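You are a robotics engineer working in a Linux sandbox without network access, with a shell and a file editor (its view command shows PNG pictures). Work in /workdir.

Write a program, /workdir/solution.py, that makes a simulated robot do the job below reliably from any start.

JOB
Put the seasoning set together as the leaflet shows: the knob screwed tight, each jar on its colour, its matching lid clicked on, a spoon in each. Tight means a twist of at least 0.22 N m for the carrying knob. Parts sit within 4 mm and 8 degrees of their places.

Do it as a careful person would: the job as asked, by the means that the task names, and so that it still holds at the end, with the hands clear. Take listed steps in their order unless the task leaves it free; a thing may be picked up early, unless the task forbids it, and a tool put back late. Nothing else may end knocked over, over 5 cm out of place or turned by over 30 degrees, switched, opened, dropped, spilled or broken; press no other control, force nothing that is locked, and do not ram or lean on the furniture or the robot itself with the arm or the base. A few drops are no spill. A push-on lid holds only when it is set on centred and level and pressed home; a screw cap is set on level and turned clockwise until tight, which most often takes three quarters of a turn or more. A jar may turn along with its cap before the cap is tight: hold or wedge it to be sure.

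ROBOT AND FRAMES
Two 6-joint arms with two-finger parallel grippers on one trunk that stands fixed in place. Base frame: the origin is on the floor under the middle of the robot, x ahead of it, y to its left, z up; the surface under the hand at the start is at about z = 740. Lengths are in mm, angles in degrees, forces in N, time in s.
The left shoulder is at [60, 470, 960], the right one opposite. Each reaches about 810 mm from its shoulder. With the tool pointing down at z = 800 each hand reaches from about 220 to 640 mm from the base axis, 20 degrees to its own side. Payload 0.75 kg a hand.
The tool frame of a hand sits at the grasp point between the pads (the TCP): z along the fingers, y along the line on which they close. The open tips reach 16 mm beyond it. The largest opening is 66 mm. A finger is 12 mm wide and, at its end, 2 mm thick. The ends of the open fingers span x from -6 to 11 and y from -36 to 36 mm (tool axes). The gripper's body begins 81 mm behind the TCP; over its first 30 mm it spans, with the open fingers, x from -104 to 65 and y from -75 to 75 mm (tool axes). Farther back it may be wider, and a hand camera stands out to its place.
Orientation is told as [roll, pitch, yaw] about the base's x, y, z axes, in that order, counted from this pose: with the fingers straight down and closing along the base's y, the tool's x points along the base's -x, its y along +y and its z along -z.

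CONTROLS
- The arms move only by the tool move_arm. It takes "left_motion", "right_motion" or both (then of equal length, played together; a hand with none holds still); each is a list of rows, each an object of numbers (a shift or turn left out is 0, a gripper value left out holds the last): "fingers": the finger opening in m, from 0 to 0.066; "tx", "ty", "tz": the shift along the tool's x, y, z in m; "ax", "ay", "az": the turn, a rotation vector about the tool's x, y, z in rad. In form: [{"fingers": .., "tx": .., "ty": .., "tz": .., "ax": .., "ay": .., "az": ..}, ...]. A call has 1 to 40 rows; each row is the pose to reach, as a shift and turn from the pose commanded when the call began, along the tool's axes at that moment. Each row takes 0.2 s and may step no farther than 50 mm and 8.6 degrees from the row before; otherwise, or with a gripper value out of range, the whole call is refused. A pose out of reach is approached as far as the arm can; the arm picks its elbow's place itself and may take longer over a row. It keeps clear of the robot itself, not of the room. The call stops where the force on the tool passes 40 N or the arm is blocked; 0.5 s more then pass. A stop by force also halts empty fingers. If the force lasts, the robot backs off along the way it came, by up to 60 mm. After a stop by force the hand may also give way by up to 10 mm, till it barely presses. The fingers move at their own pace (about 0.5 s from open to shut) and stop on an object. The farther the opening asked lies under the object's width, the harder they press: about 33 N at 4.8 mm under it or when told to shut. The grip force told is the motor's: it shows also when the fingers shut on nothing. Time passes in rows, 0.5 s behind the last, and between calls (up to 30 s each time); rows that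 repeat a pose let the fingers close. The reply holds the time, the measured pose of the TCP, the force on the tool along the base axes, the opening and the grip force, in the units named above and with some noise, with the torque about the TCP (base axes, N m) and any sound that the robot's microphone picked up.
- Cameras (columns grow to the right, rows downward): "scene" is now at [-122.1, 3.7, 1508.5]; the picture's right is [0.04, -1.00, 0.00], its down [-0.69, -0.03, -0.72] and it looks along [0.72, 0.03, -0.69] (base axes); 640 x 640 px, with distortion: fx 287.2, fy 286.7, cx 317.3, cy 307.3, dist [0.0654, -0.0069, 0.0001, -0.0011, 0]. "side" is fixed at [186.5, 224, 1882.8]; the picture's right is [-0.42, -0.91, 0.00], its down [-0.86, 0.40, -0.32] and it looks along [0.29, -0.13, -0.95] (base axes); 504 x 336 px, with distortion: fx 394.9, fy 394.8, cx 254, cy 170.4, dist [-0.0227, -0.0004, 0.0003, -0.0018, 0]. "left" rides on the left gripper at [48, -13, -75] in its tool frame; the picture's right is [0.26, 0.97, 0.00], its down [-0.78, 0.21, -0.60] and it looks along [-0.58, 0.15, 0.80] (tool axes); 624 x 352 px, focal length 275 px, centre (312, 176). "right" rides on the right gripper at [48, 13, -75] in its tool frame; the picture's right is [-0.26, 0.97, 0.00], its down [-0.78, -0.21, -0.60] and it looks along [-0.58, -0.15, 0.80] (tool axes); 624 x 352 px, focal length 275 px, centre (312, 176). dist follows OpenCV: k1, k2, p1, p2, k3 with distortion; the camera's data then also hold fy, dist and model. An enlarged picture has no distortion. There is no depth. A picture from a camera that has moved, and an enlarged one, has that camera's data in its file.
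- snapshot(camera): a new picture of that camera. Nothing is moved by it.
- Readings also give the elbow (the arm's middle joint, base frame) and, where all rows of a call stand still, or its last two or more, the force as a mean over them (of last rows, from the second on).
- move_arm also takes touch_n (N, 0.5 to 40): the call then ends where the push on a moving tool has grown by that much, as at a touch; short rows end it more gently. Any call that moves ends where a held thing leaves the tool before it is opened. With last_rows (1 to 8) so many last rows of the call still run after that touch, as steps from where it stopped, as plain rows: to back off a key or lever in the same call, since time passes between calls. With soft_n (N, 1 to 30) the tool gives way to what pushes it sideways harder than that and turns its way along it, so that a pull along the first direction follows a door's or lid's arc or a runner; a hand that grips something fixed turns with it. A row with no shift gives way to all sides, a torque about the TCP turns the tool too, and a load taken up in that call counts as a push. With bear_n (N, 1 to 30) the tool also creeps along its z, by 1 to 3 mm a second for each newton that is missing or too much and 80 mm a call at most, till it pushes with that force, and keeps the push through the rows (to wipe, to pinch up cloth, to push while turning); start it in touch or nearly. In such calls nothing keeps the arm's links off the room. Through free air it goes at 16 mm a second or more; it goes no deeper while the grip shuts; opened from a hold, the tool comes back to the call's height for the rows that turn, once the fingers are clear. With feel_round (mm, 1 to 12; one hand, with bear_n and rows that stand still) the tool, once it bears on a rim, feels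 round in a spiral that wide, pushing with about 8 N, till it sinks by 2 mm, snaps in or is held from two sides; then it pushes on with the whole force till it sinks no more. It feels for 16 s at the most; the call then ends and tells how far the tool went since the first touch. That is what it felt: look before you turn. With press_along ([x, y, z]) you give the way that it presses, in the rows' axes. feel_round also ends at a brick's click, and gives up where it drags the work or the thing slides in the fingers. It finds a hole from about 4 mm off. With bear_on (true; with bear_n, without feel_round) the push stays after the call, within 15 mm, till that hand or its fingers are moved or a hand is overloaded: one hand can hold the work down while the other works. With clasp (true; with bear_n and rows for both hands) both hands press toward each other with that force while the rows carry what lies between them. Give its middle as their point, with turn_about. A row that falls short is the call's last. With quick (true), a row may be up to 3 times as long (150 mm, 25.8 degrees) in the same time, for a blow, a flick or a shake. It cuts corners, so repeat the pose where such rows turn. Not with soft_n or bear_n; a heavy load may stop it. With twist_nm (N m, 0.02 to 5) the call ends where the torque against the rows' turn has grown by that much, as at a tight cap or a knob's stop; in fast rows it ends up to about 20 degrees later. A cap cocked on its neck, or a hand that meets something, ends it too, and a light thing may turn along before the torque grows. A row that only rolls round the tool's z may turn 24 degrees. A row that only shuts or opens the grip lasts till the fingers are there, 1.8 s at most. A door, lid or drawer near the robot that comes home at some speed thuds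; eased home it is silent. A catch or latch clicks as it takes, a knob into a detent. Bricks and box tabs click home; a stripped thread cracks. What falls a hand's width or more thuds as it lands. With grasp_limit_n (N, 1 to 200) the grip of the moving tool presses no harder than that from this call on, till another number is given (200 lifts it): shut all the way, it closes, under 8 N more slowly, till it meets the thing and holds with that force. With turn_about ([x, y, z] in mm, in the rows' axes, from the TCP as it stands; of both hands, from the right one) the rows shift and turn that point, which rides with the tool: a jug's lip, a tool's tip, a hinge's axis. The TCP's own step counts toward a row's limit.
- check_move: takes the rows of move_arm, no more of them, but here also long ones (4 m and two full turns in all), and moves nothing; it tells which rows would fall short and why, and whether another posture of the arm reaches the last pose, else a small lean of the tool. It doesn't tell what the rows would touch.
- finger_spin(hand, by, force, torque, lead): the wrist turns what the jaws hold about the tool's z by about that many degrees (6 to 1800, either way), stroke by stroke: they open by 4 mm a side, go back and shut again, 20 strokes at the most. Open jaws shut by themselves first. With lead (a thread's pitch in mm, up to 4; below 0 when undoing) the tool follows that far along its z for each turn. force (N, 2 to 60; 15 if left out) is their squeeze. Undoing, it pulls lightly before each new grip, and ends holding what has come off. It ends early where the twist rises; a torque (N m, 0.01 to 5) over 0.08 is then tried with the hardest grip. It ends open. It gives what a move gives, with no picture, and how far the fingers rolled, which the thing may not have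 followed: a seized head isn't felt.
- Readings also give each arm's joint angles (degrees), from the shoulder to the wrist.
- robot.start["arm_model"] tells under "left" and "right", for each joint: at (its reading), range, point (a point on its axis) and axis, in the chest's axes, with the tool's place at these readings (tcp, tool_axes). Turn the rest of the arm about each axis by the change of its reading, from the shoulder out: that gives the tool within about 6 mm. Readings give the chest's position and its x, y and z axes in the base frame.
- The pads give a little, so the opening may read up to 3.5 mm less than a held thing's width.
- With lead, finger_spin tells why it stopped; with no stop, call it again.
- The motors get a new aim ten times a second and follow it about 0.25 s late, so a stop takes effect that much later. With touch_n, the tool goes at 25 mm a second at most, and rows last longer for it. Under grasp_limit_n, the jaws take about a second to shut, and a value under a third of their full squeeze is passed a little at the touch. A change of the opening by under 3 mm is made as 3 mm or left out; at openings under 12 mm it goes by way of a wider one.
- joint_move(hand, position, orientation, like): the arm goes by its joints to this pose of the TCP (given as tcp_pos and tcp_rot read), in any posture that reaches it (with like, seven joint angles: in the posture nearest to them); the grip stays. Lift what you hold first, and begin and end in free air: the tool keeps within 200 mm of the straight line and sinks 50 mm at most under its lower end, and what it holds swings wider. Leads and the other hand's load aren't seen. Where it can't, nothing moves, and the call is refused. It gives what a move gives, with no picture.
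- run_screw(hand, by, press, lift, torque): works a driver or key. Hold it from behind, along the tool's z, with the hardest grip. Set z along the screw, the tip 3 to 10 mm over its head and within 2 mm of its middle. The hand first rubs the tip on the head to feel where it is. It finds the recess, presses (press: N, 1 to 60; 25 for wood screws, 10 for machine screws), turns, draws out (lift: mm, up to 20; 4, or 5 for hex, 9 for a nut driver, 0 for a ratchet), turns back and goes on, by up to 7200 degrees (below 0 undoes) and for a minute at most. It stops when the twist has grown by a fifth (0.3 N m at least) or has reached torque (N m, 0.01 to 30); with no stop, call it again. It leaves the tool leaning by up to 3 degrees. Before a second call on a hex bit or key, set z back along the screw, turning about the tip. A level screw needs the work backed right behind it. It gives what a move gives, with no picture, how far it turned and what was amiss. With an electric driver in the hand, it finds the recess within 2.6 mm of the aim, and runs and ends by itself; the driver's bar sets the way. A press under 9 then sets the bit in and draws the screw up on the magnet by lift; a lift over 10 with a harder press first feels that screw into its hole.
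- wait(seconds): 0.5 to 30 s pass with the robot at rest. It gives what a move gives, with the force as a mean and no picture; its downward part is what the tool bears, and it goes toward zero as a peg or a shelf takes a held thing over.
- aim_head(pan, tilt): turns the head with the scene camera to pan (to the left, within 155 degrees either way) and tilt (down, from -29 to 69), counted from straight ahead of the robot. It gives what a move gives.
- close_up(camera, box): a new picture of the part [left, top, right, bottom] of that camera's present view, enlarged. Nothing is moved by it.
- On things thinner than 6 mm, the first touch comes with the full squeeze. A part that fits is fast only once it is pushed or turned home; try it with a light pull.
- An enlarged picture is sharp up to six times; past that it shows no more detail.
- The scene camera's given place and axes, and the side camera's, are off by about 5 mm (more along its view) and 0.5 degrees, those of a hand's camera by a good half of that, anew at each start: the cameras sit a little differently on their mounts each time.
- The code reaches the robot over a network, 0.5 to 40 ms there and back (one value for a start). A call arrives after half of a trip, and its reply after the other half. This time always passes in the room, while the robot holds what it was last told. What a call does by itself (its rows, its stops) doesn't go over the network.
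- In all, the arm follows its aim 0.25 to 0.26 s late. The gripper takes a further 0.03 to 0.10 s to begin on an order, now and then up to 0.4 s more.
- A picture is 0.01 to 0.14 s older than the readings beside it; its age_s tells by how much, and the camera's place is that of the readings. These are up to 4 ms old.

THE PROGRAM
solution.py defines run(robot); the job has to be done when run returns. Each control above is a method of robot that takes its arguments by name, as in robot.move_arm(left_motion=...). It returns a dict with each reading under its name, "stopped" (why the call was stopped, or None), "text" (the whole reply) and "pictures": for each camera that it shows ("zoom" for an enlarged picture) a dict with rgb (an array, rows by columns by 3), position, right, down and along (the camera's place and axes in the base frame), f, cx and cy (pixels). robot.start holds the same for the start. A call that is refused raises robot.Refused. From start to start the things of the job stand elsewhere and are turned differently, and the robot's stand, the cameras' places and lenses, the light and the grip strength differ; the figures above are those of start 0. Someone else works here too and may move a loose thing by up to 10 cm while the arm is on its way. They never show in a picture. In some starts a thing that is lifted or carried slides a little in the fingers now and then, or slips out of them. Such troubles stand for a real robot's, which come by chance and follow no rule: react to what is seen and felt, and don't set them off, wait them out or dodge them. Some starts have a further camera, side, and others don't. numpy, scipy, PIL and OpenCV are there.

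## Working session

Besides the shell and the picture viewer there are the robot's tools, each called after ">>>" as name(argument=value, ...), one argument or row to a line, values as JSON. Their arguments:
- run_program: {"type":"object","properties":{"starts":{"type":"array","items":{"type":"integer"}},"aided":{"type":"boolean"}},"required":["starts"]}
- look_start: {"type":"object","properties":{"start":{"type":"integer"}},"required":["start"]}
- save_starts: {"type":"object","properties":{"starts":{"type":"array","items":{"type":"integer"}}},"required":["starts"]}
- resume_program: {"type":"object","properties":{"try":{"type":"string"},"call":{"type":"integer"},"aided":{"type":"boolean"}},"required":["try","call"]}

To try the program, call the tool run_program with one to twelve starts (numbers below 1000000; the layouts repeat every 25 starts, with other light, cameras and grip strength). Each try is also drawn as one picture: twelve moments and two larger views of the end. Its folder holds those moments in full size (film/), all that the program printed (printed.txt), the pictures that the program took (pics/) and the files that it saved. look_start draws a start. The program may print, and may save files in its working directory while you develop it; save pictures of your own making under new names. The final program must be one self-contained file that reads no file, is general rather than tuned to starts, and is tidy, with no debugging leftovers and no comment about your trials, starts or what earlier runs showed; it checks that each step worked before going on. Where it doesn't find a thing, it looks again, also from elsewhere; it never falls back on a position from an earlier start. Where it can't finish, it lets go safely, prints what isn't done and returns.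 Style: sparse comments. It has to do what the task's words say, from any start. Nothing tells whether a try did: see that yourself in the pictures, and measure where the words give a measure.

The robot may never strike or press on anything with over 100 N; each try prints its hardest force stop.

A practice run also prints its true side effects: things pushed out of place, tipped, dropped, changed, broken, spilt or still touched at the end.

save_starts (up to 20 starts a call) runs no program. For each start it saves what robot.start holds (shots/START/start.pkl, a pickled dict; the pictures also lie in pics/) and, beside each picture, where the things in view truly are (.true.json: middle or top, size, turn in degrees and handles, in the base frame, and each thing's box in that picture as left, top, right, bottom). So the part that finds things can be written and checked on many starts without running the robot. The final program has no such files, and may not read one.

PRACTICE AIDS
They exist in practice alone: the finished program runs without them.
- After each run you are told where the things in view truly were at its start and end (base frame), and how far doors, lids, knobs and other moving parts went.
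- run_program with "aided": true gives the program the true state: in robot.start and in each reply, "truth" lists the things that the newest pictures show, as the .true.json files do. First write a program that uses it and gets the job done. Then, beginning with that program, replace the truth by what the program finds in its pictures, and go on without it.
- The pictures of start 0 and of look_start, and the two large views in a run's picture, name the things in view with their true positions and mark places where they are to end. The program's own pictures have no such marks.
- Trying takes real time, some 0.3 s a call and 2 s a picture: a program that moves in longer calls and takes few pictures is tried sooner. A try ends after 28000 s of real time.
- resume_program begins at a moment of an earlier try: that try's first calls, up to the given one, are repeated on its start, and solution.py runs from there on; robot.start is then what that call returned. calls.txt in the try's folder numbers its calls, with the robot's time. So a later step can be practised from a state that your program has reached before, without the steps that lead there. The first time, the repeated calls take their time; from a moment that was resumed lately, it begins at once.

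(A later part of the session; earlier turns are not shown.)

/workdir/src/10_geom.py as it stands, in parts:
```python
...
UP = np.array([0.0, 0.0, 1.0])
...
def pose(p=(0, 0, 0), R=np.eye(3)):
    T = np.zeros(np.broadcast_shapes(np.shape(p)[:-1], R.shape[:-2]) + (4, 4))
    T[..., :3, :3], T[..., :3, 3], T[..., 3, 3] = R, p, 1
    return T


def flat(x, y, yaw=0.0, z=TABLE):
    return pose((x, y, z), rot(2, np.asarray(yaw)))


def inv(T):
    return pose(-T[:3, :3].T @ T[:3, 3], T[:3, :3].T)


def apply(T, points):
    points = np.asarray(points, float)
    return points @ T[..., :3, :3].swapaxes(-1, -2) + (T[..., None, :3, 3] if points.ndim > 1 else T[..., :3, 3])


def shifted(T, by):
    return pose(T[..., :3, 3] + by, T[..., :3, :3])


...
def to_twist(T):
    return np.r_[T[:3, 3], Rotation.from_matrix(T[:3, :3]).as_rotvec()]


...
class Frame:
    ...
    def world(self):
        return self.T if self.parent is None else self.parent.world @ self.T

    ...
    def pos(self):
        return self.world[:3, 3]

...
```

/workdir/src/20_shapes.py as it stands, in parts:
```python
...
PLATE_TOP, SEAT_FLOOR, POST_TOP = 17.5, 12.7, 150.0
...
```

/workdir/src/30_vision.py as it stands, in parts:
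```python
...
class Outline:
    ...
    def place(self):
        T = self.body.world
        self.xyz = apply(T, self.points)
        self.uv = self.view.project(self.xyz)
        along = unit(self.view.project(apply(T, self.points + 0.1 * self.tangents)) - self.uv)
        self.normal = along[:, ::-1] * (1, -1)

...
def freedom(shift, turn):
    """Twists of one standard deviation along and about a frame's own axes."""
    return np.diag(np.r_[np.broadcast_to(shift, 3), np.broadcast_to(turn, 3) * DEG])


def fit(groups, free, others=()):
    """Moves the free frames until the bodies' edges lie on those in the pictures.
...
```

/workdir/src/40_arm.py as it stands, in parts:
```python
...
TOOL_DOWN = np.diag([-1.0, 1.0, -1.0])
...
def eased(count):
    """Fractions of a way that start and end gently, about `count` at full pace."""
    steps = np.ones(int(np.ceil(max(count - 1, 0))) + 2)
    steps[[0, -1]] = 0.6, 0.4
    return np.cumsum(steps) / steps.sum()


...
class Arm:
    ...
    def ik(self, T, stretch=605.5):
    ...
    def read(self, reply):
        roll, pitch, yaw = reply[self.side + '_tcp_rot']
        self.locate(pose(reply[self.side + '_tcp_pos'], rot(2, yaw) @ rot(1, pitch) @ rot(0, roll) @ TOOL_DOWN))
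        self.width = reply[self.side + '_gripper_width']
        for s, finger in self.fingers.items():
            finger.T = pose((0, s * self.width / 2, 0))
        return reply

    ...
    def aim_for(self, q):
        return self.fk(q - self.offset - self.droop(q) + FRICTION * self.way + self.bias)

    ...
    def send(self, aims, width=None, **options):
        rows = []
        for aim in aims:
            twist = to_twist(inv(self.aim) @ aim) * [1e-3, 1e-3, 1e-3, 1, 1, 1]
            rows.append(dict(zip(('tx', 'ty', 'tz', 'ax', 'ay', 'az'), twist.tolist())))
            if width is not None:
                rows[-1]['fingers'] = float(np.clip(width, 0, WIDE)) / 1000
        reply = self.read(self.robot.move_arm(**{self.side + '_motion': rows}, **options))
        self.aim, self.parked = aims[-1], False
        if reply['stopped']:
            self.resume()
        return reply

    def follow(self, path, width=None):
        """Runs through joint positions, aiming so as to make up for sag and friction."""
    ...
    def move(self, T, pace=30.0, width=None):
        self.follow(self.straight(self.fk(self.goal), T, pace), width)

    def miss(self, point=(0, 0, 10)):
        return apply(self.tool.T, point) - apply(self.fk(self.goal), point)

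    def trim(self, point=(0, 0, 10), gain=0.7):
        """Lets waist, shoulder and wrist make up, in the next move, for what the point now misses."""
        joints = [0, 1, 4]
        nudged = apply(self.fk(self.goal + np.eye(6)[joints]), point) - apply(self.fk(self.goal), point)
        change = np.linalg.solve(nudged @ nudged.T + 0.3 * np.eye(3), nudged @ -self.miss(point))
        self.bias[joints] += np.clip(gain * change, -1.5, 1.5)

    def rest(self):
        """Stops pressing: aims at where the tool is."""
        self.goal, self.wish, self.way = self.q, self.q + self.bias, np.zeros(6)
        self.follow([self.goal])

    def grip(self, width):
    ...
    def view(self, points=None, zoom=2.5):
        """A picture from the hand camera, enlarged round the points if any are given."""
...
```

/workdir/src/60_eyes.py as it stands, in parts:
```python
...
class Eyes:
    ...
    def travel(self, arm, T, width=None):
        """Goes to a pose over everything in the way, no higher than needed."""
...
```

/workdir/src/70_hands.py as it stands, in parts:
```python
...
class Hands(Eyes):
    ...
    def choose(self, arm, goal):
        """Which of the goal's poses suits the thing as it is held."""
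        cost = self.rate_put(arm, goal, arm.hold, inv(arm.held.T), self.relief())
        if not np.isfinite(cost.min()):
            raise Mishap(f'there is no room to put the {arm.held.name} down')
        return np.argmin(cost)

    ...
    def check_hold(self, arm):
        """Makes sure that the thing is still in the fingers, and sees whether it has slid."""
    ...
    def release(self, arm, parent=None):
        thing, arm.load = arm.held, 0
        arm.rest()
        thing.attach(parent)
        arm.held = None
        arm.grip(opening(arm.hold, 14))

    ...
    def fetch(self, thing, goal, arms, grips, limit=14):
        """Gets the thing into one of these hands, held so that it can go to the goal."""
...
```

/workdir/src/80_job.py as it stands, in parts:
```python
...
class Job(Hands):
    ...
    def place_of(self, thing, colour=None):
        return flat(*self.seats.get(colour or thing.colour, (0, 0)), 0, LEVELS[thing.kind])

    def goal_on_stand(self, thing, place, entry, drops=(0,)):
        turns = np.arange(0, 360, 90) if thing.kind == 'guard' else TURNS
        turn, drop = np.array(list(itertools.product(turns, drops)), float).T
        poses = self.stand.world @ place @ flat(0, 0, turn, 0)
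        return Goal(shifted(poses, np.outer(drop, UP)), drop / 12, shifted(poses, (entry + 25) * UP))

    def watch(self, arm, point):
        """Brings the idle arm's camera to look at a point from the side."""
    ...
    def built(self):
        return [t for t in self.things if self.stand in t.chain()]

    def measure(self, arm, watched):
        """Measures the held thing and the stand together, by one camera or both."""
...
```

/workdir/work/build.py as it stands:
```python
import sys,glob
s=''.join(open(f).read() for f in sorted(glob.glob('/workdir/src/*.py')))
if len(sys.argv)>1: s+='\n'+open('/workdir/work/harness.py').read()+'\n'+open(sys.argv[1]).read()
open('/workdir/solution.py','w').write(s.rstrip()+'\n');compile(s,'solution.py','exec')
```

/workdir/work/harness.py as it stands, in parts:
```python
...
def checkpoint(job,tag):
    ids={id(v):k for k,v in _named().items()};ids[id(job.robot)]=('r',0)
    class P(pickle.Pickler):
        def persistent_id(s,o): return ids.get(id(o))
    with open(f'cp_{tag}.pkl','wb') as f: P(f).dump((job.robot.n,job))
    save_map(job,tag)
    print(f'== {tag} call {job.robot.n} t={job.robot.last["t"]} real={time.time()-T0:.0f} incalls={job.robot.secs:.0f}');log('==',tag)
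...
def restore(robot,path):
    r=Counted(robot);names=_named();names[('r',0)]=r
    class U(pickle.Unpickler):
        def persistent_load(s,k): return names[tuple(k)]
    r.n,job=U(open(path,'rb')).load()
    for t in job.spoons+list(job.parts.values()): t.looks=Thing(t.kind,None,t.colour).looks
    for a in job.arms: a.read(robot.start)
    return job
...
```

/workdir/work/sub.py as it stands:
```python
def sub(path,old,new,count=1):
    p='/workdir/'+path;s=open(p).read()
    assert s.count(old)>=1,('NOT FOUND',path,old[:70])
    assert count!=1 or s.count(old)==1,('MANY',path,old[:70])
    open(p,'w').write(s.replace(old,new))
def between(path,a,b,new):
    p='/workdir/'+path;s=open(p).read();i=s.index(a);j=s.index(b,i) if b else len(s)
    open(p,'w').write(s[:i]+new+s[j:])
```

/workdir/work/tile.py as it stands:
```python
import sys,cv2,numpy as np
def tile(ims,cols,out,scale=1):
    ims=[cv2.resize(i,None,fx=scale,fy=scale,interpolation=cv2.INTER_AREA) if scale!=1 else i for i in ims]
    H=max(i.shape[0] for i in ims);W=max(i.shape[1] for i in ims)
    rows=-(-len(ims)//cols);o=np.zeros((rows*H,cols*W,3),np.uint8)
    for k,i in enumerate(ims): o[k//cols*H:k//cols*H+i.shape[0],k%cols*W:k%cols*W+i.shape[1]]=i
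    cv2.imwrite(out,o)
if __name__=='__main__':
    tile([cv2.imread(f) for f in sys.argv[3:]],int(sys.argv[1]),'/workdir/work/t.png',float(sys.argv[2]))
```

```bash
cd /workdir && grep -v "calibrate\|found" runs/023_start4/log.txt | awk '/== stand/{f=1} f' | uniq | head -36; echo ...; tail -48 runs/023_start4/log.txt | uniq
```

```text
== stand
[95] fetch short spacer ('left', np.float64(5.0), array([ 0.36,  0.47, -0.81]))
[99] sight short spacer 0.78 [-2.7 -0.1 -0.2]
[101] sight short spacer 0.73 [-0.1  0.6 -0.1]
[104] gripped short spacer 16.2 [0.5 0.5 1.5]
[106] hold short spacer 0.73 [-0.4 -0.5  1.4 -1.2  0.7 -0. ]
[108] hold short spacer 0.85 [-0.2 -0.1  0.  -0.2  0.5  0. ]
[111] measure short spacer 0.76 0.88 [ 0.  -0.8 -1.6  0.3 -0.2 -0.3]
[111] measure short spacer 0.9 0.67 [ 0.  -0.8 -1.6  0.3 -0.2 -0.3]
[112] stage 15 [-2.1  0.5  1.1]
[113] stage 9 [ 1.5 -0.1  1.8]
[115] measure short spacer 0.85 0.83 [-0.3  0.3 -1.3  0.1 -0.1  0. ]
[115] measure short spacer 0.88 0.51 [-0.3  0.3 -1.3  0.1 -0.1  0. ]
[116] stage 4.5 [0.7 0.2 0.8]
[117] in [ 2.3 -3.4  9.6]
[120] measure short spacer 0.84 0.86 [-0.2 -0.1 -1.4 -0.6  0.3 -0.1]
[120] measure short spacer 0.88 0.68 [-0.2 -0.1 -1.4 -0.6  0.3 -0.1]
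[121] stage 15 [-0.7 -0.1 -7. ]
[122] stage 9 [ 1.   0.9 -5.7]
[124] measure short spacer 0.81 0.85 [-0.6  0.2 -1.5 -0.2 -0.1  0.1]
[124] measure short spacer 0.9 0.63 [-0.6  0.2 -1.5 -0.2 -0.1  0.1]
[125] stage 4.5 [-1.1 -1.7 -0.3]
[126] in [ 0.9 -1.1  9.7]
[129] measure short spacer 0.63 0.86 [-0.1  0.3 -1.7 -0.7  0.5  0. ]
[129] measure short spacer 0.9 0.58 [-0.1  0.3 -1.7 -0.7  0.5  0. ]
[130] stage 15 [0.3 0.1 5.7]
[131] stage 9 [-0.3 -0.9  4.7]
[133] measure short spacer 0.78 0.83 [-0.4 -0.1 -1.7 -0.1 -0.  -0.1]
[133] measure short spacer 0.89 0.67 [-0.4 -0.1 -1.7 -0.1 -0.  -0.1]
[134] stage 4.5 [ 0.2 -0.8  2.6]
[135] in [ 1.1 -2.7  9.6]
[138] measure short spacer 0.86 0.84 [-0.1  0.3 -1.6  0.1 -0.2 -0.1]
[138] measure short spacer 0.9 0.64 [-0.1  0.3 -1.6  0.1 -0.2 -0.1]
[139] stage 15 [-0.8 -0.2 -1.7]
[140] stage 9 [ 0.4  2.1 -1.4]
[142] measure short spacer 0.76 0.83 [-0.5  0.3 -1.6 -0.4  0.1  0. ]
...
[555] stage 15 [ 0.6 -0.1  1.1]
[556] stage 9 [-0.8  0.3  2. ]
[558] measure short spacer 0.84 0.91 [-0.3  0.6 -1.5 -0.3  0.1  0.1]
[558] measure short spacer 0.91 0.56 [-0.3  0.6 -1.5 -0.3  0.1  0.1]
[559] stage 4.5 [0.6 1.  0. ]
[560] in [-0.3 -2.9  9.7]
[563] measure short spacer 0.8 0.91 [-0.4 -0.2 -1.6 -0.  -0.1 -0.1]
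[563] measure short spacer 0.92 0.67 [-0.4 -0.2 -1.6 -0.  -0.1 -0.1]
[564] stage 15 [-1.1 -2.4  3.6]
[565] stage 9 [2.6 0.6 3.7]
[567] measure short spacer 0.81 0.92 [-0.6  0.2 -1.4 -0.4 -0.   0.1]
[567] measure short spacer 0.92 0.63 [-0.6  0.2 -1.4 -0.4 -0.   0.1]
[568] stage 4.5 [0.5 0.4 0.8]
[569] in [-1.3 -1.3  0.5]
[570] down 11.999854158242783 [-1.7 -1.   2.2]
== short
[573] fetch guard ('left', np.float64(2.0), array([-0.29, -0.37, -0.88]))
[577] sight guard 0.94 [ 2.1  1.7 -0.3]
[579] sight guard 0.93 [0.1 0.  0.4]
[582] gripped guard 21.1 [-0.5 -0.1  3. ]
[584] hold guard 0.84 [ 1.2  1.6  0.9 -0.2  0.2 -0.5]
[586] hold guard 0.8 [ 0.1 -0.2 -0.1  0.1 -0.   0. ]
[589] measure guard 0.78 0.8 [-1.  -0.  -1.  -0.1  0.1 -0.1]
[589] measure guard 0.89 0.0 0.85 [-1.  -0.  -1.  -0.1  0.1 -0.1]
[590] stage 15 [-0.1  0.5  4.1]
[591] stage 9 [ 0.6 -0.9  0.7]
[593] measure guard 0.83 0.83 [ 0.1  0.  -1.2 -0.   0.   0. ]
[593] measure guard 0.88 0.0 0.87 [ 0.1  0.  -1.2 -0.   0.   0. ]
[594] stage 4.5 [ 0.4 -0.1 -2.5]
[595] in [-2.2 -1.2  2. ]
[596] down 0.0 [-0.9 -2.8  2.8]
== guard
[599] fetch long spacer ('right', np.float64(2.0), array([ 0.,  0., -1.]))
[603] sight long spacer 0.78 [ 0.1  2.9 -0.5]
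[605] sight long spacer 0.83 [ 0.6 -0.  -0.5]
[608] gripped long spacer 17.0 [-0.4  1.  -0.9]
[610] hold long spacer 0.93 [ 0.5 -0.   0.9 -0.6  0.3  0. ]
[612] hold long spacer 0.83 [-0.1 -0.3 -0.1 -0.3  0.2  0. ]
[615] measure long spacer 0.53 0.27 0.86 [ 2.7  0.8  1.6  0.2 -0.4  0.5]
[615] measure long spacer 0.63 0.17 0.85 [ 2.7  0.8  1.6  0.2 -0.4  0.5]
[616] stage 15 [-0.1  0.9  0.1]
[617] stage 9 [-0.3  0.6  1.7]
[619] measure long spacer 0.51 0.27 0.87 [-0.4 -0.7  1.1  0.2 -0.4  0.3]
[619] measure long spacer 0.66 0.18 0.9 [-0.4 -0.7  1.1  0.2 -0.4  0.3]
[620] stage 4.5 [-0.  -0.5  1.1]
[621] in [1.  0.3 0.8]
[622] down 0.0 [1.3 0.4 2.8]
== long
```

```bash
cd /workdir && ls runs/023_start4/n0115* runs/023_start4/n0593* runs/023_start4/n0619*; python3 work/tile.py 2 1 runs/023_start4/n0115* runs/023_start4/n0619*; grep -h "stage\|\] in \|down\|fetch" runs/023_start0/log.txt runs/023_start1/log.txt | cut -c1-90 | tr '\n' ';'
```

```text
runs/023_start4/n0115_2.jpg
runs/023_start4/n0115_3.jpg
runs/023_start4/n0593_7.jpg
runs/023_start4/n0593_8.jpg
runs/023_start4/n0619_5.jpg
runs/023_start4/n0619_6.jpg
[113] fetch stand ('right', np.float64(2.9), array([ 0.51,  0.29, -0.81]));[128] fetch short spacer ('right', np.float64(4.9), array([ 0.09,  0.33, -0.94]));[144] stage 15 [-0.3  0.8  1.7];[145] stage 9 [-0.1 -1.  -0.5];[148] stage 4.5 [ 0.8 -0.   0.1];[149] in [ 0.2  0.2 -0.2];[150] down 12.0 [0.5 1.3 6.9];[153] fetch guard ('left', np.float64(3.0), array([ 0.41,  0.23, -0.88]));[170] stage 15 [-0.6 -0.8 -4. ];[171] stage 9 [ 0.1  0.4 -1.3];[174] stage 4.5 [ 0.6  0.7 -3.7];[175] in [ 0.5  0.3 -1.3];[176] down 0.0 [ 1.9 -2.1 10.4];[179] fetch long spacer ('right', np.float64(2.1), array([ 0.,  0., -1.]));[196] stage 15 [ 0.6 -0.2  1.6];[197] stage 9 [-0.   0.1  0.7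];[200] stage 4.5 [-0.3 -0.2 -0.5];[201] in [-0.3 -0.5 -0.7];[202] down 0.0 [-0.   0.7  2.3];[96] fetch stand ('right', np.float64(3.1), array([ 0.54,  0.22, -0.81]));[112] fetch short spacer ('left', np.float64(4.7), array([-0.57, -0.15, -0.81]));[130] stage 15 [-0.4  1.3  1.2];[131] stage 9 [ 0.2 -0.2  0.9];[134] stage 4.5 [ 0.  -0.6 -0.5];[135] in [ 0.6 -0.5  0.1];[136] down 12.0 [ 0.1 -1.2  1.9];[139] fetch guard ('left', np.float64(3.0), array([ 0.23, -0.41, -0.88]));[156] stage 15 [-0.6 -0.4  0.6];[157] stage 9 [-0.1 -0.9 -1.4];[160] stage 4.5 [-0.7  0.  -4.2];[161] in [0.2 0.3 3.3];[162] down 0.0 [ 1.3 -1.6  7.9];[165] fetch long spacer ('left', np.float64(3.4), array([ 0.57, -0.15, -0.81]));[182] stage 15 [-0.6  0.8  2.1];[183] stage 9 [ 0.7 -0.9  1.8];[186] stage 4.5 [ 0.8 -0.1 -0. ];[187] in [-0.3 -0.5 -1.4];[188] down 0.0 [-0.  -1.2  3. ];
```

View /workdir/work/t.png

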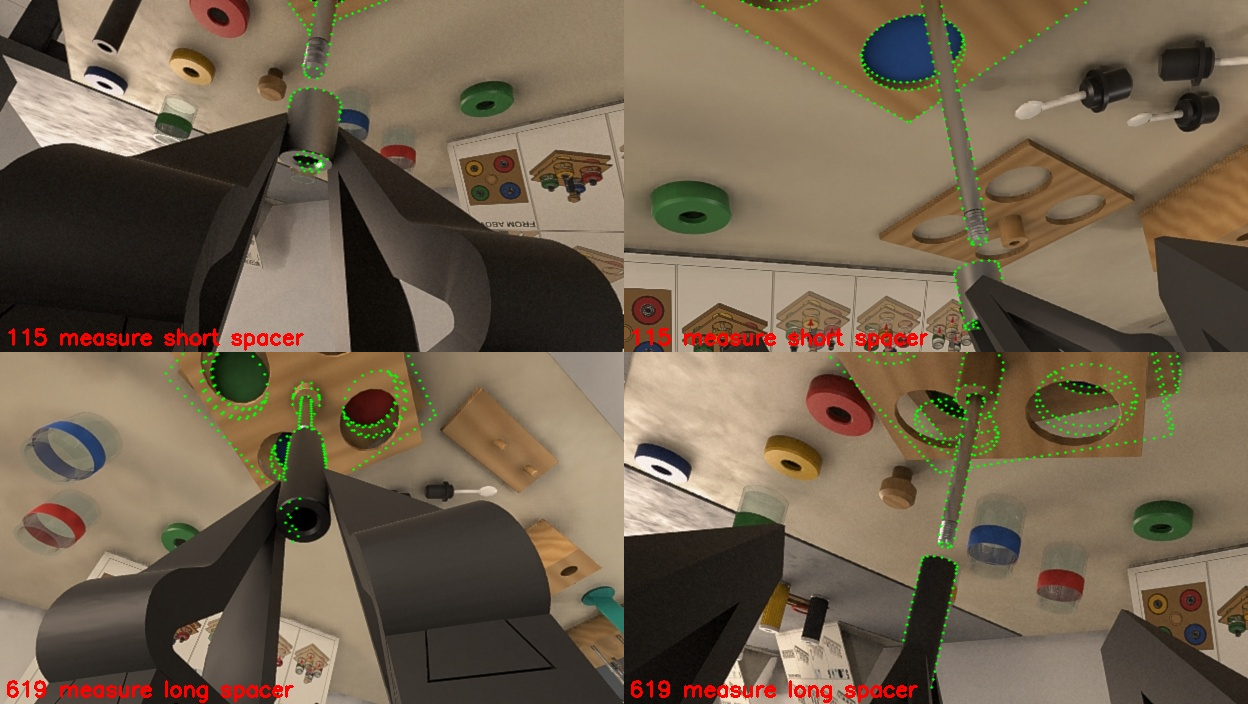

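```bash
cd /workdir && cat > work/e8.py <<'E'
def truth(job,*names):
    job.robot.snapshot(camera='scene')
    print([(t['name'][:8],t['centre'],t['yaw'],t.get('tilt')) for t in job.robot.truth if any(n in t['name'] for n in names)])
def brief(r):
    t=r['text'];return t[:t.find('left_tcp_pos')][:600]
def experiment(robot):
    job=restore(robot,'/workdir/runs/023_start0/cp_long.pkl')
    thing=job.parts['knob'];place=job.place_of(thing);entry=POST_TOP-place[2,3]
    goal=job.goal_on_stand(thing,place,entry)
    arm=job.fetch(thing,goal,[job.right],{'knob':(0,)})
    chosen=inv(job.stand.world)@goal.poses[job.choose(arm,goal)];place=pose(place[:3,3],chosen[:3,:3])
    def tool(h): return shifted(job.stand.world@place,h*UP)@inv(thing.T)
    job.travel(arm,tool(entry+24));job.check_hold(arm)
    w=job.watch(arm.other,apply(job.stand.world@place,(entry-20)*UP));point=thing.T[:3,3]
    job.measure(arm,w)
    for h in(15,9,4.5):
        arm.move(tool(entry+h),3);print(h,arm.miss(point).round(1));arm.trim(point,.7)
        if h==9: job.measure(arm,w)
    print('in hand',to_twist(thing.T).round(2))
    checkpoint(job,'over')
    for h in(1,-3,-7,-11,-14):
        arm.move(tool(entry+h),1.2);print(h,arm.miss(point).round(1),np.round(job.robot.last['right_ft_force']))
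    job.measure(arm,w)
    truth(job,'knob','base','guard','long')
    checkpoint(job,'on')
    for k in range(3):
        r=job.robot.finger_spin(hand='right',by=360,force=20,torque=0.35,lead=1.25);arm.read(r);print(brief(r),r['right_tcp_pos'],r['right_ft_torque'])
        truth(job,'knob','base','guard','long')
E
python3 work/build.py work/e8.py
```

```text
(no output)
```

>>> resume_program(
  try="023_start0",
  call=205,
  aided=true,
)

```text
start 0: the program ran to its end; ended at 483 s after 51 calls; force stops 0; side effects: cruet knob is still touched; picture: runs/024_start0/film.png
truly, at the start (base frame, mm): seasoning stand base middle [511.0, -15.0, 815.0], turned -89.0 degrees; short spacer middle [308.0, -146.0, 751.0], turned -127.0 degrees; jar guard middle [517.0, 187.0, 754.0], turned -4.0 degrees; long spacer middle [343.0, -76.0, 775.0], turned 94.0 degrees; red spoon jar middle [432.0, -365.0, 775.0], turned 132.0 degrees; stopper spoon middle [563.0, 540.0, 755.0], turned -12.0 degrees; yellow spoon jar middle [343.0, 2.0, 775.0], turned 177.0 degrees; stopper spoon middle [420.0, 459.0, 756.0], turned 104.0 degrees; green spoon jar middle [683.0, -83.0, 775.0], turned -24.0 degrees; stopper spoon middle [633.0, 348.0, 756.0], turned -24.0 degrees; blue spoon jar middle [622.0, -203.0, 775.0], turned -167.0 degrees; stopper spoon middle [675.0, 294.0, 755.0], turned -111.0 degrees; carrying knob middle [375.0, 78.0, 756.0], turned -19.0 degrees; red jar lid middle [525.0, -178.0, 747.0], turned 104.0 degrees; yellow jar lid middle [331.0, -388.0, 747.0], turned -106.0 degrees; green jar lid middle [637.0, -342.0, 747.0], turned 119.0 degrees
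truly, at the end (base frame, mm): seasoning stand base middle [391.0, -100.0, 815.0], turned -95.0 degrees; short spacer middle [391.0, -100.0, 769.0], turned -162.0 degrees; jar guard middle [391.0, -99.0, 794.0], turned -94.0 degrees; long spacer middle [392.0, -100.0, 843.0], turned 84.0 degrees; red spoon jar middle [432.0, -365.0, 775.0], turned 132.0 degrees; stopper spoon middle [563.0, 540.0, 755.0], turned -12.0 degrees; yellow spoon jar middle [531.0, -376.0, 775.0], turned 132.0 degrees; stopper spoon middle [420.0, 459.0, 756.0], turned 104.0 degrees; green spoon jar middle [683.0, -83.0, 775.0], turned -24.0 degrees; stopper spoon middle [633.0, 348.0, 756.0], turned -24.0 degrees; blue spoon jar middle [622.0, -203.0, 775.0], turned -167.0 degrees; stopper spoon middle [675.0, 294.0, 755.0], turned -111.0 degrees; carrying knob middle [391.0, -100.0, 899.0], turned 82.0 degrees; red jar lid middle [507.0, -279.0, 747.0], turned 120.0 degrees; yellow jar lid middle [331.0, -388.0, 747.0], turned -106.0 degrees; green jar lid middle [637.0, -342.0, 747.0], turned 119.0 degrees
15 [ 0.4 -0.   2. ]
9 [-0.4  0.3  0.4]
4.5 [ 0.2 -0.3  0. ]
in hand [-0.55 -0.31 27.19 -1.01 -2.96  0.01]
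== over call 242 t=351.1 real=213 incalls=32
1 [-0.6  0.3  0.3] [2. 1. 4.]
-3 [0.1 0.8 0.6] [3. 3. 6.]
-7 [-0.2  0.4  1.5] [ 3.  3. 10.]
-11 [-0.1  0.6  5.4] [ 4.  2. 14.]
-14 [0.  0.6 8.4] [-1. -1. 17.]
[('seasonin', [399.0, -103.0, 815.0], -88.0, 0), ('jar guar', [399.0, -102.0, 794.0], -87.0, 0), ('long spa', [399.0, -102.0, 843.0], 90.0, 0), ('carrying', [399.0, -103.0, 901.0], 66.0, 0)]
== on call 250 t=358.3 real=221 incalls=40
[251] STOP the arm has no room for the strokes
t: 390.3
 [397.8, -104.0, 915.3] [0.15, -0.1, -0.01]
[('seasonin', [398.0, -103.0, 815.0], -89.0, 0), ('jar guar', [398.0, -103.0, 794.0], -87.0, 0), ('long spa', [398.0, -103.0, 843.0], 89.0, 0), ('carrying', [398.0, -103.0, 901.0], -137.0, 0)]
t: 452.3
 [393.8, -103.2, 908.8] [0.06, -0.06, 0.02]
[('seasonin', [393.0, -102.0, 815.0], -92.0, 0), ('jar guar', [393.0, -102.0, 794.0], -91.0, 0), ('long spa', [393.0, -102.0, 843.0], 85.0, 0), ('carrying', [393.0, -102.0, 899.0], -134.0, 0)]
[255] STOP the arm has no room for the strokes
t: 483.1
 [390.6, -101.9, 913.3] [-0.07, -0.16, 0.06]
[('seasonin', [391.0, -100.0, 815.0], -95.0, 0), ('jar guar', [391.0, -99.0, 794.0], -94.0, 0), ('long spa', [392.0, -100.0, 843.0], 84.0, 0), ('carrying', [391.0, -100.0, 899.0], 82.0, 0)]
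```

```bash
cd /workdir && python3 - <<'E'
import sys;sys.path.insert(0,'work')
from sub import *
sub('src/40_arm.py',"""        reply = self.read(self.robot.move_arm(**{self.side + '_motion': rows}, **options))
        self.aim, self.parked = aims[-1], False
""","""        reply = self.read(self.robot.move_arm(**{self.side + '_motion': rows}, **options))
        self.aim, self.parked = aims[-1], False
""")
sub('src/40_arm.py',"""    def miss(self""","""    def roll(self, to, pace, **options):
        \"\"\"Turns the last joint alone to that angle; tells why it stopped, if it did.\"\"\"
        turn = to - self.goal[5]
        aims = self.aim @ flat(0, 0, turn * eased(abs(turn) / pace), 0)
        self.goal, self.wish = self.goal + np.eye(6)[5] * turn, self.wish + np.eye(6)[5] * turn
        return self.send(aims, **options)['stopped']

    def press(self, force):
        \"\"\"Pushes straight down by aiming beyond the goal as far as that force bends the arm.\"\"\"
        start, end = self.load, -force / 9.81
        aims = []
        for self.load in start + (end - start) * eased(3 * abs(end - start)):
            aims.append(self.aim_for(self.goal))
        return self.send(aims)

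    def miss(self""")
E
cat > work/lib.py <<'E'
def truth(job,*names):
    job.robot.snapshot(camera='scene')
    print([(t['name'][:8],*map(int,t['centre']),t['yaw'],t.get('tilt')) for t in job.robot.truth if any(n in t['name'] for n in names)])
def brief(r):
    t=r['text'];return t[:t.find('left_tcp_pos')][:600].replace('\n',' ')
E
cat work/lib.py >> work/harness.py
cat > work/e9.py <<'E'
def experiment(robot):
    job=restore(robot,'/workdir/runs/024_start0/cp_on.pkl')
    thing=job.parts['knob'];arm=job.right;R=job.robot
    job.release(arm,job.stand);G=inv(thing.world)@arm.tool.T
    for k in range(9):
        arm.roll(-160,22)
        v=arm.view();before=thing.world
        fit([(v,job.built(),4)],{job.stand:freedom((3,3,.3),(.1,.1,1)),thing:freedom((.1,.1,2),0.1)},job.things)
        q=arm.ik(pose(apply(thing.world,(0,0,27)),TOOL_DOWN));q[5]=-160
        arm.follow([q]);arm.trim();arm.follow([q])
        print(k,'knob',thing.T[:3,3].round(1),'miss',arm.miss().round(1),end=' ')
        arm.grip(0);arm.press(5);m0=R.last['right_ft_torque']
        st=arm.roll(160,12,twist_nm=0.15);print(m0,R.last['right_ft_torque'],arm.q[5].round(),arm.width,arm.tool.pos.round(1))
        truth(job,'knob','base','guard')
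        if st: break
        arm.load=0;arm.rest();arm.grip(48)
    checkpoint(job,'snug')
    arm.press(18)
    for k in range(14):
        arm.roll(arm.goal[5]+4,2);print(arm.goal[5].round(1),arm.q[5].round(1),R.last['right_ft_torque'],R.last['right_ft_force'],end='')
        truth(job,'knob','base')
E
python3 work/build.py work/e9.py
```

```text
(no output)
```

>>> resume_program(
  try="024_start0",
  call=250,
  aided=true,
)

```text
start 0: the program ran to its end; ended at 489 s after 106 calls; force stops 0; side effects: cruet knob is still touched; picture: runs/025_start0/film.png
truly, at the start (base frame, mm): seasoning stand base middle [511.0, -15.0, 815.0], turned -89.0 degrees; short spacer middle [308.0, -146.0, 751.0], turned -127.0 degrees; jar guard middle [517.0, 187.0, 754.0], turned -4.0 degrees; long spacer middle [343.0, -76.0, 775.0], turned 94.0 degrees; red spoon jar middle [432.0, -365.0, 775.0], turned 132.0 degrees; stopper spoon middle [563.0, 540.0, 755.0], turned -12.0 degrees; yellow spoon jar middle [343.0, 2.0, 775.0], turned 177.0 degrees; stopper spoon middle [420.0, 459.0, 756.0], turned 104.0 degrees; green spoon jar middle [683.0, -83.0, 775.0], turned -24.0 degrees; stopper spoon middle [633.0, 348.0, 756.0], turned -24.0 degrees; blue spoon jar middle [622.0, -203.0, 775.0], turned -167.0 degrees; stopper spoon middle [675.0, 294.0, 755.0], turned -111.0 degrees; carrying knob middle [375.0, 78.0, 756.0], turned -19.0 degrees; red jar lid middle [525.0, -178.0, 747.0], turned 104.0 degrees; yellow jar lid middle [331.0, -388.0, 747.0], turned -106.0 degrees; green jar lid middle [637.0, -342.0, 747.0], turned 119.0 degrees
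truly, at the end (base frame, mm): seasoning stand base middle [389.0, -111.0, 815.0], turned -129.0 degrees; jar guard middle [389.0, -110.0, 794.0], turned -130.0 degrees; long spacer middle [389.0, -111.0, 843.0], turned 46.0 degrees; red spoon jar middle [432.0, -365.0, 775.0], turned 132.0 degrees; stopper spoon middle [563.0, 540.0, 755.0], turned -12.0 degrees; yellow spoon jar middle [531.0, -376.0, 775.0], turned 132.0 degrees; stopper spoon middle [420.0, 459.0, 756.0], turned 104.0 degrees; green spoon jar middle [683.0, -83.0, 775.0], turned -24.0 degrees; stopper spoon middle [633.0, 348.0, 756.0], turned -24.0 degrees; blue spoon jar middle [622.0, -203.0, 775.0], turned -167.0 degrees; stopper spoon middle [675.0, 294.0, 755.0], turned -111.0 degrees; carrying knob middle [389.0, -111.0, 894.0], turned -11.0 degrees; red jar lid middle [507.0, -279.0, 747.0], turned 120.0 degrees; yellow jar lid middle [331.0, -388.0, 747.0], turned -106.0 degrees; green jar lid middle [637.0, -342.0, 747.0], turned 119.0 degrees; blue jar lid middle [383.0, -257.0, 747.0], turned -148.0 degrees
90, -105, 896, -92.0, 0)]
5 knob [ -0.3  -0.4 139.2] miss [ 0.5  0.2 -1.1] [-0.01, 0.19, 0.03] [0.04, 0.29, 0.08] 159.0 32.2 [ 391.3 -105.8  903.4]
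[('seasonin', 391, -107, 815, -110.0, 0), ('jar guar', 391, -107, 794, -109.0, 0), ('carrying', 391, -107, 895, -51.0, 0)]
6 knob [ -0.3  -0.5 137.8] miss [-0.1  0.1  0.5] [326] STOP stopped in row 27 (right hand): the torque grew by the amount asked; the commanded pose is now the measured on
[-0.42, 0.0, 0.01] [-0.17, 0.09, -0.26] 137.0 32.2 [ 389.5 -110.3  904.9]
[('seasonin', 389, -111, 815, -129.0, 0), ('jar guar', 389, -110, 794, -130.0, 0), ('carrying', 389, -111, 894, 12.0, 0)]
== snug call 327 t=471.2 real=135 incalls=101
140.6 136.9 [0.14, -0.08, 0.31] [-2.7, -5.8, 16.2][('seasonin', 389, -111, 815, -129.0, 0), ('carrying', 389, -111, 894, 11.0, 0)]
144.6 140.3 [-0.23, 0.17, 0.37] [1.4, 0.7, 18.0][('seasonin', 389, -111, 815, -129.0, 0), ('carrying', 389, -111, 894, 8.0, 0)]
148.6 143.8 [0.03, 0.03, 0.43] [0.9, -1.5, 15.7][('seasonin', 389, -111, 815, -129.0, 0), ('carrying', 389, -111, 894, 4.0, 0)]
152.6 147.5 [-0.13, 0.14, 0.51] [3.7, 2.5, 18.8][('seasonin', 389, -111, 815, -129.0, 0), ('carrying', 389, -111, 894, 1.0, 0)]
156.6 151.5 [-0.28, 0.12, 0.62] [1.9, 1.0, 17.3][('seasonin', 389, -111, 815, -129.0, 0), ('carrying', 389, -111, 894, -2.0, 0)]
160.6 155.0 [-0.17, 0.15, 0.6] [4.8, 2.9, 18.1][('seasonin', 389, -111, 815, -129.0, 0), ('carrying', 389, -111, 894, -4.0, 0)]
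164.6 159.0 [-0.13, 0.19, 0.67] [1.9, 0.8, 15.6][('seasonin', 389, -111, 815, -129.0, 0), ('carrying', 389, -111, 894, -7.0, 0)]
168.6 162.4 [-0.13, 0.17, 0.71] [4.0, 1.8, 16.3][('seasonin', 389, -111, 815, -129.0, 0), ('carrying', 389, -111, 894, -9.0, 0)]
172.6 167.4 [-0.11, 0.08, 0.56] [1.4, -0.8, 13.5][('seasonin', 389, -111, 815, -129.0, 0), ('carrying', 389, -111, 894, -10.0, 0)]
176.6 171.5 [-0.27, 0.07, 0.51] [1.0, 1.8, 14.3][('seasonin', 389, -111, 815, -129.0, 0), ('carrying', 389, -111, 894, -11.0, 0)]
180.6 171.8 [0.08, -0.34, 0.38] [-1.1, -1.5, 11.9][('seasonin', 389, -111, 815, -129.0, 0), ('carrying', 389, -111, 894, -11.0, 0)]
184.6 172.3 [-0.28, -0.05, 0.35] [3.3, 4.6, 15.2][('seasonin', 389, -111, 815, -129.0, 0), ('carrying', 389, -111, 894, -11.0, 0)]
188.6 172.5 [-0.12, -0.21, 0.34] [2.1, 3.2, 15.6][('seasonin', 389, -111, 815, -129.0, 0), ('carrying', 389, -111, 894, -11.0, 0)]
192.6 172.7 [-0.13, -0.14, 0.33] [1.5, 5.2, 14.3][('seasonin', 389, -111, 815, -129.0, 0), ('carrying', 389, -111, 894, -11.0, 0)]
```

```bash
cd /workdir && head -12 runs/025_start0/printed.txt | cut -c1-200; python3 work/tile.py 1 1 runs/025_start0/film.png; ls runs/025_start0/film
```

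```text
0 knob [ -0.4  -0.3 145.1] miss [-0.1  0.2  0.5] [0.34, -0.16, 0.04] [-0.3, 0.3, 0.09] 159.0 32.2 [ 399.7 -101.5  911.3]
[('seasonin', 399, -103, 815, -88.0, 0), ('jar guar', 399, -103, 794, -86.0, 0), ('carrying', 399, -103, 900, 107.0, 0)]
1 knob [ -0.4  -0.3 143.8] miss [-0.1  0.4 -1. ] [0.36, -0.14, -0.01] [0.22, -0.16, 0.05] 160.0 32.2 [ 397.6 -103.8  909. ]
[('seasonin', 397, -105, 815, -96.0, 0), ('jar guar', 397, -105, 794, -94.0, 0), ('carrying', 397, -105, 899, 147.0, 0)]
2 knob [ -0.4  -0.4 142.4] miss [-0.3 -0.8 -0.5] [0.3, -0.19, -0.04] [0.04, -0.27, 0.09] 160.0 32.2 [ 392.8 -104.5  907.8]
[('seasonin', 393, -105, 815, -102.0, 0), ('jar guar', 393, -104, 794, -101.0, 0), ('carrying', 393, -105, 898, -172.0, 0)]
3 knob [ -0.4  -0.4 141.5] miss [-0.3 -0.5 -0.2] [-0.14, 0.23, -0.06] [-0.02, 0.16, 0.02] 160.0 32.2 [ 390.5 -104.3  907.9]
[('seasonin', 390, -105, 815, -109.0, 0), ('jar guar', 390, -105, 794, -108.0, 0), ('carrying', 390, -105, 897, -132.0, 0)]
4 knob [ -0.4  -0.4 140.4] miss [0.3 0.6 0.8] [0.42, -0.11, 0.02] [0.03, 0.52, 0.04] 160.0 32.6 [ 390.9 -103.6  907.4]
[('seasonin', 390, -105, 815, -109.0, 0), ('jar guar', 390, -105, 794, -108.0, 0), ('carrying', 390, -105, 896, -92.0, 0)]
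5 knob [ -0.3  -0.4 139.2] miss [ 0.5  0.2 -1.1] [-0.01, 0.19, 0.03] [0.04, 0.29, 0.08] 159.0 32.2 [ 391.3 -105.8  903.4]
[('seasonin', 391, -107, 815, -110.0, 0), ('jar guar', 391, -107, 794, -109.0, 0), ('carrying', 391, -107, 895, -51.0, 0)]
00_303s.png
01_342s.png
02_390s.png
03_422s.png
04_455s.png
05_474s.png
06_477s.png
07_480s.png
08_482s.png
09_484s.png
10_487s.png
11_489s.png
```

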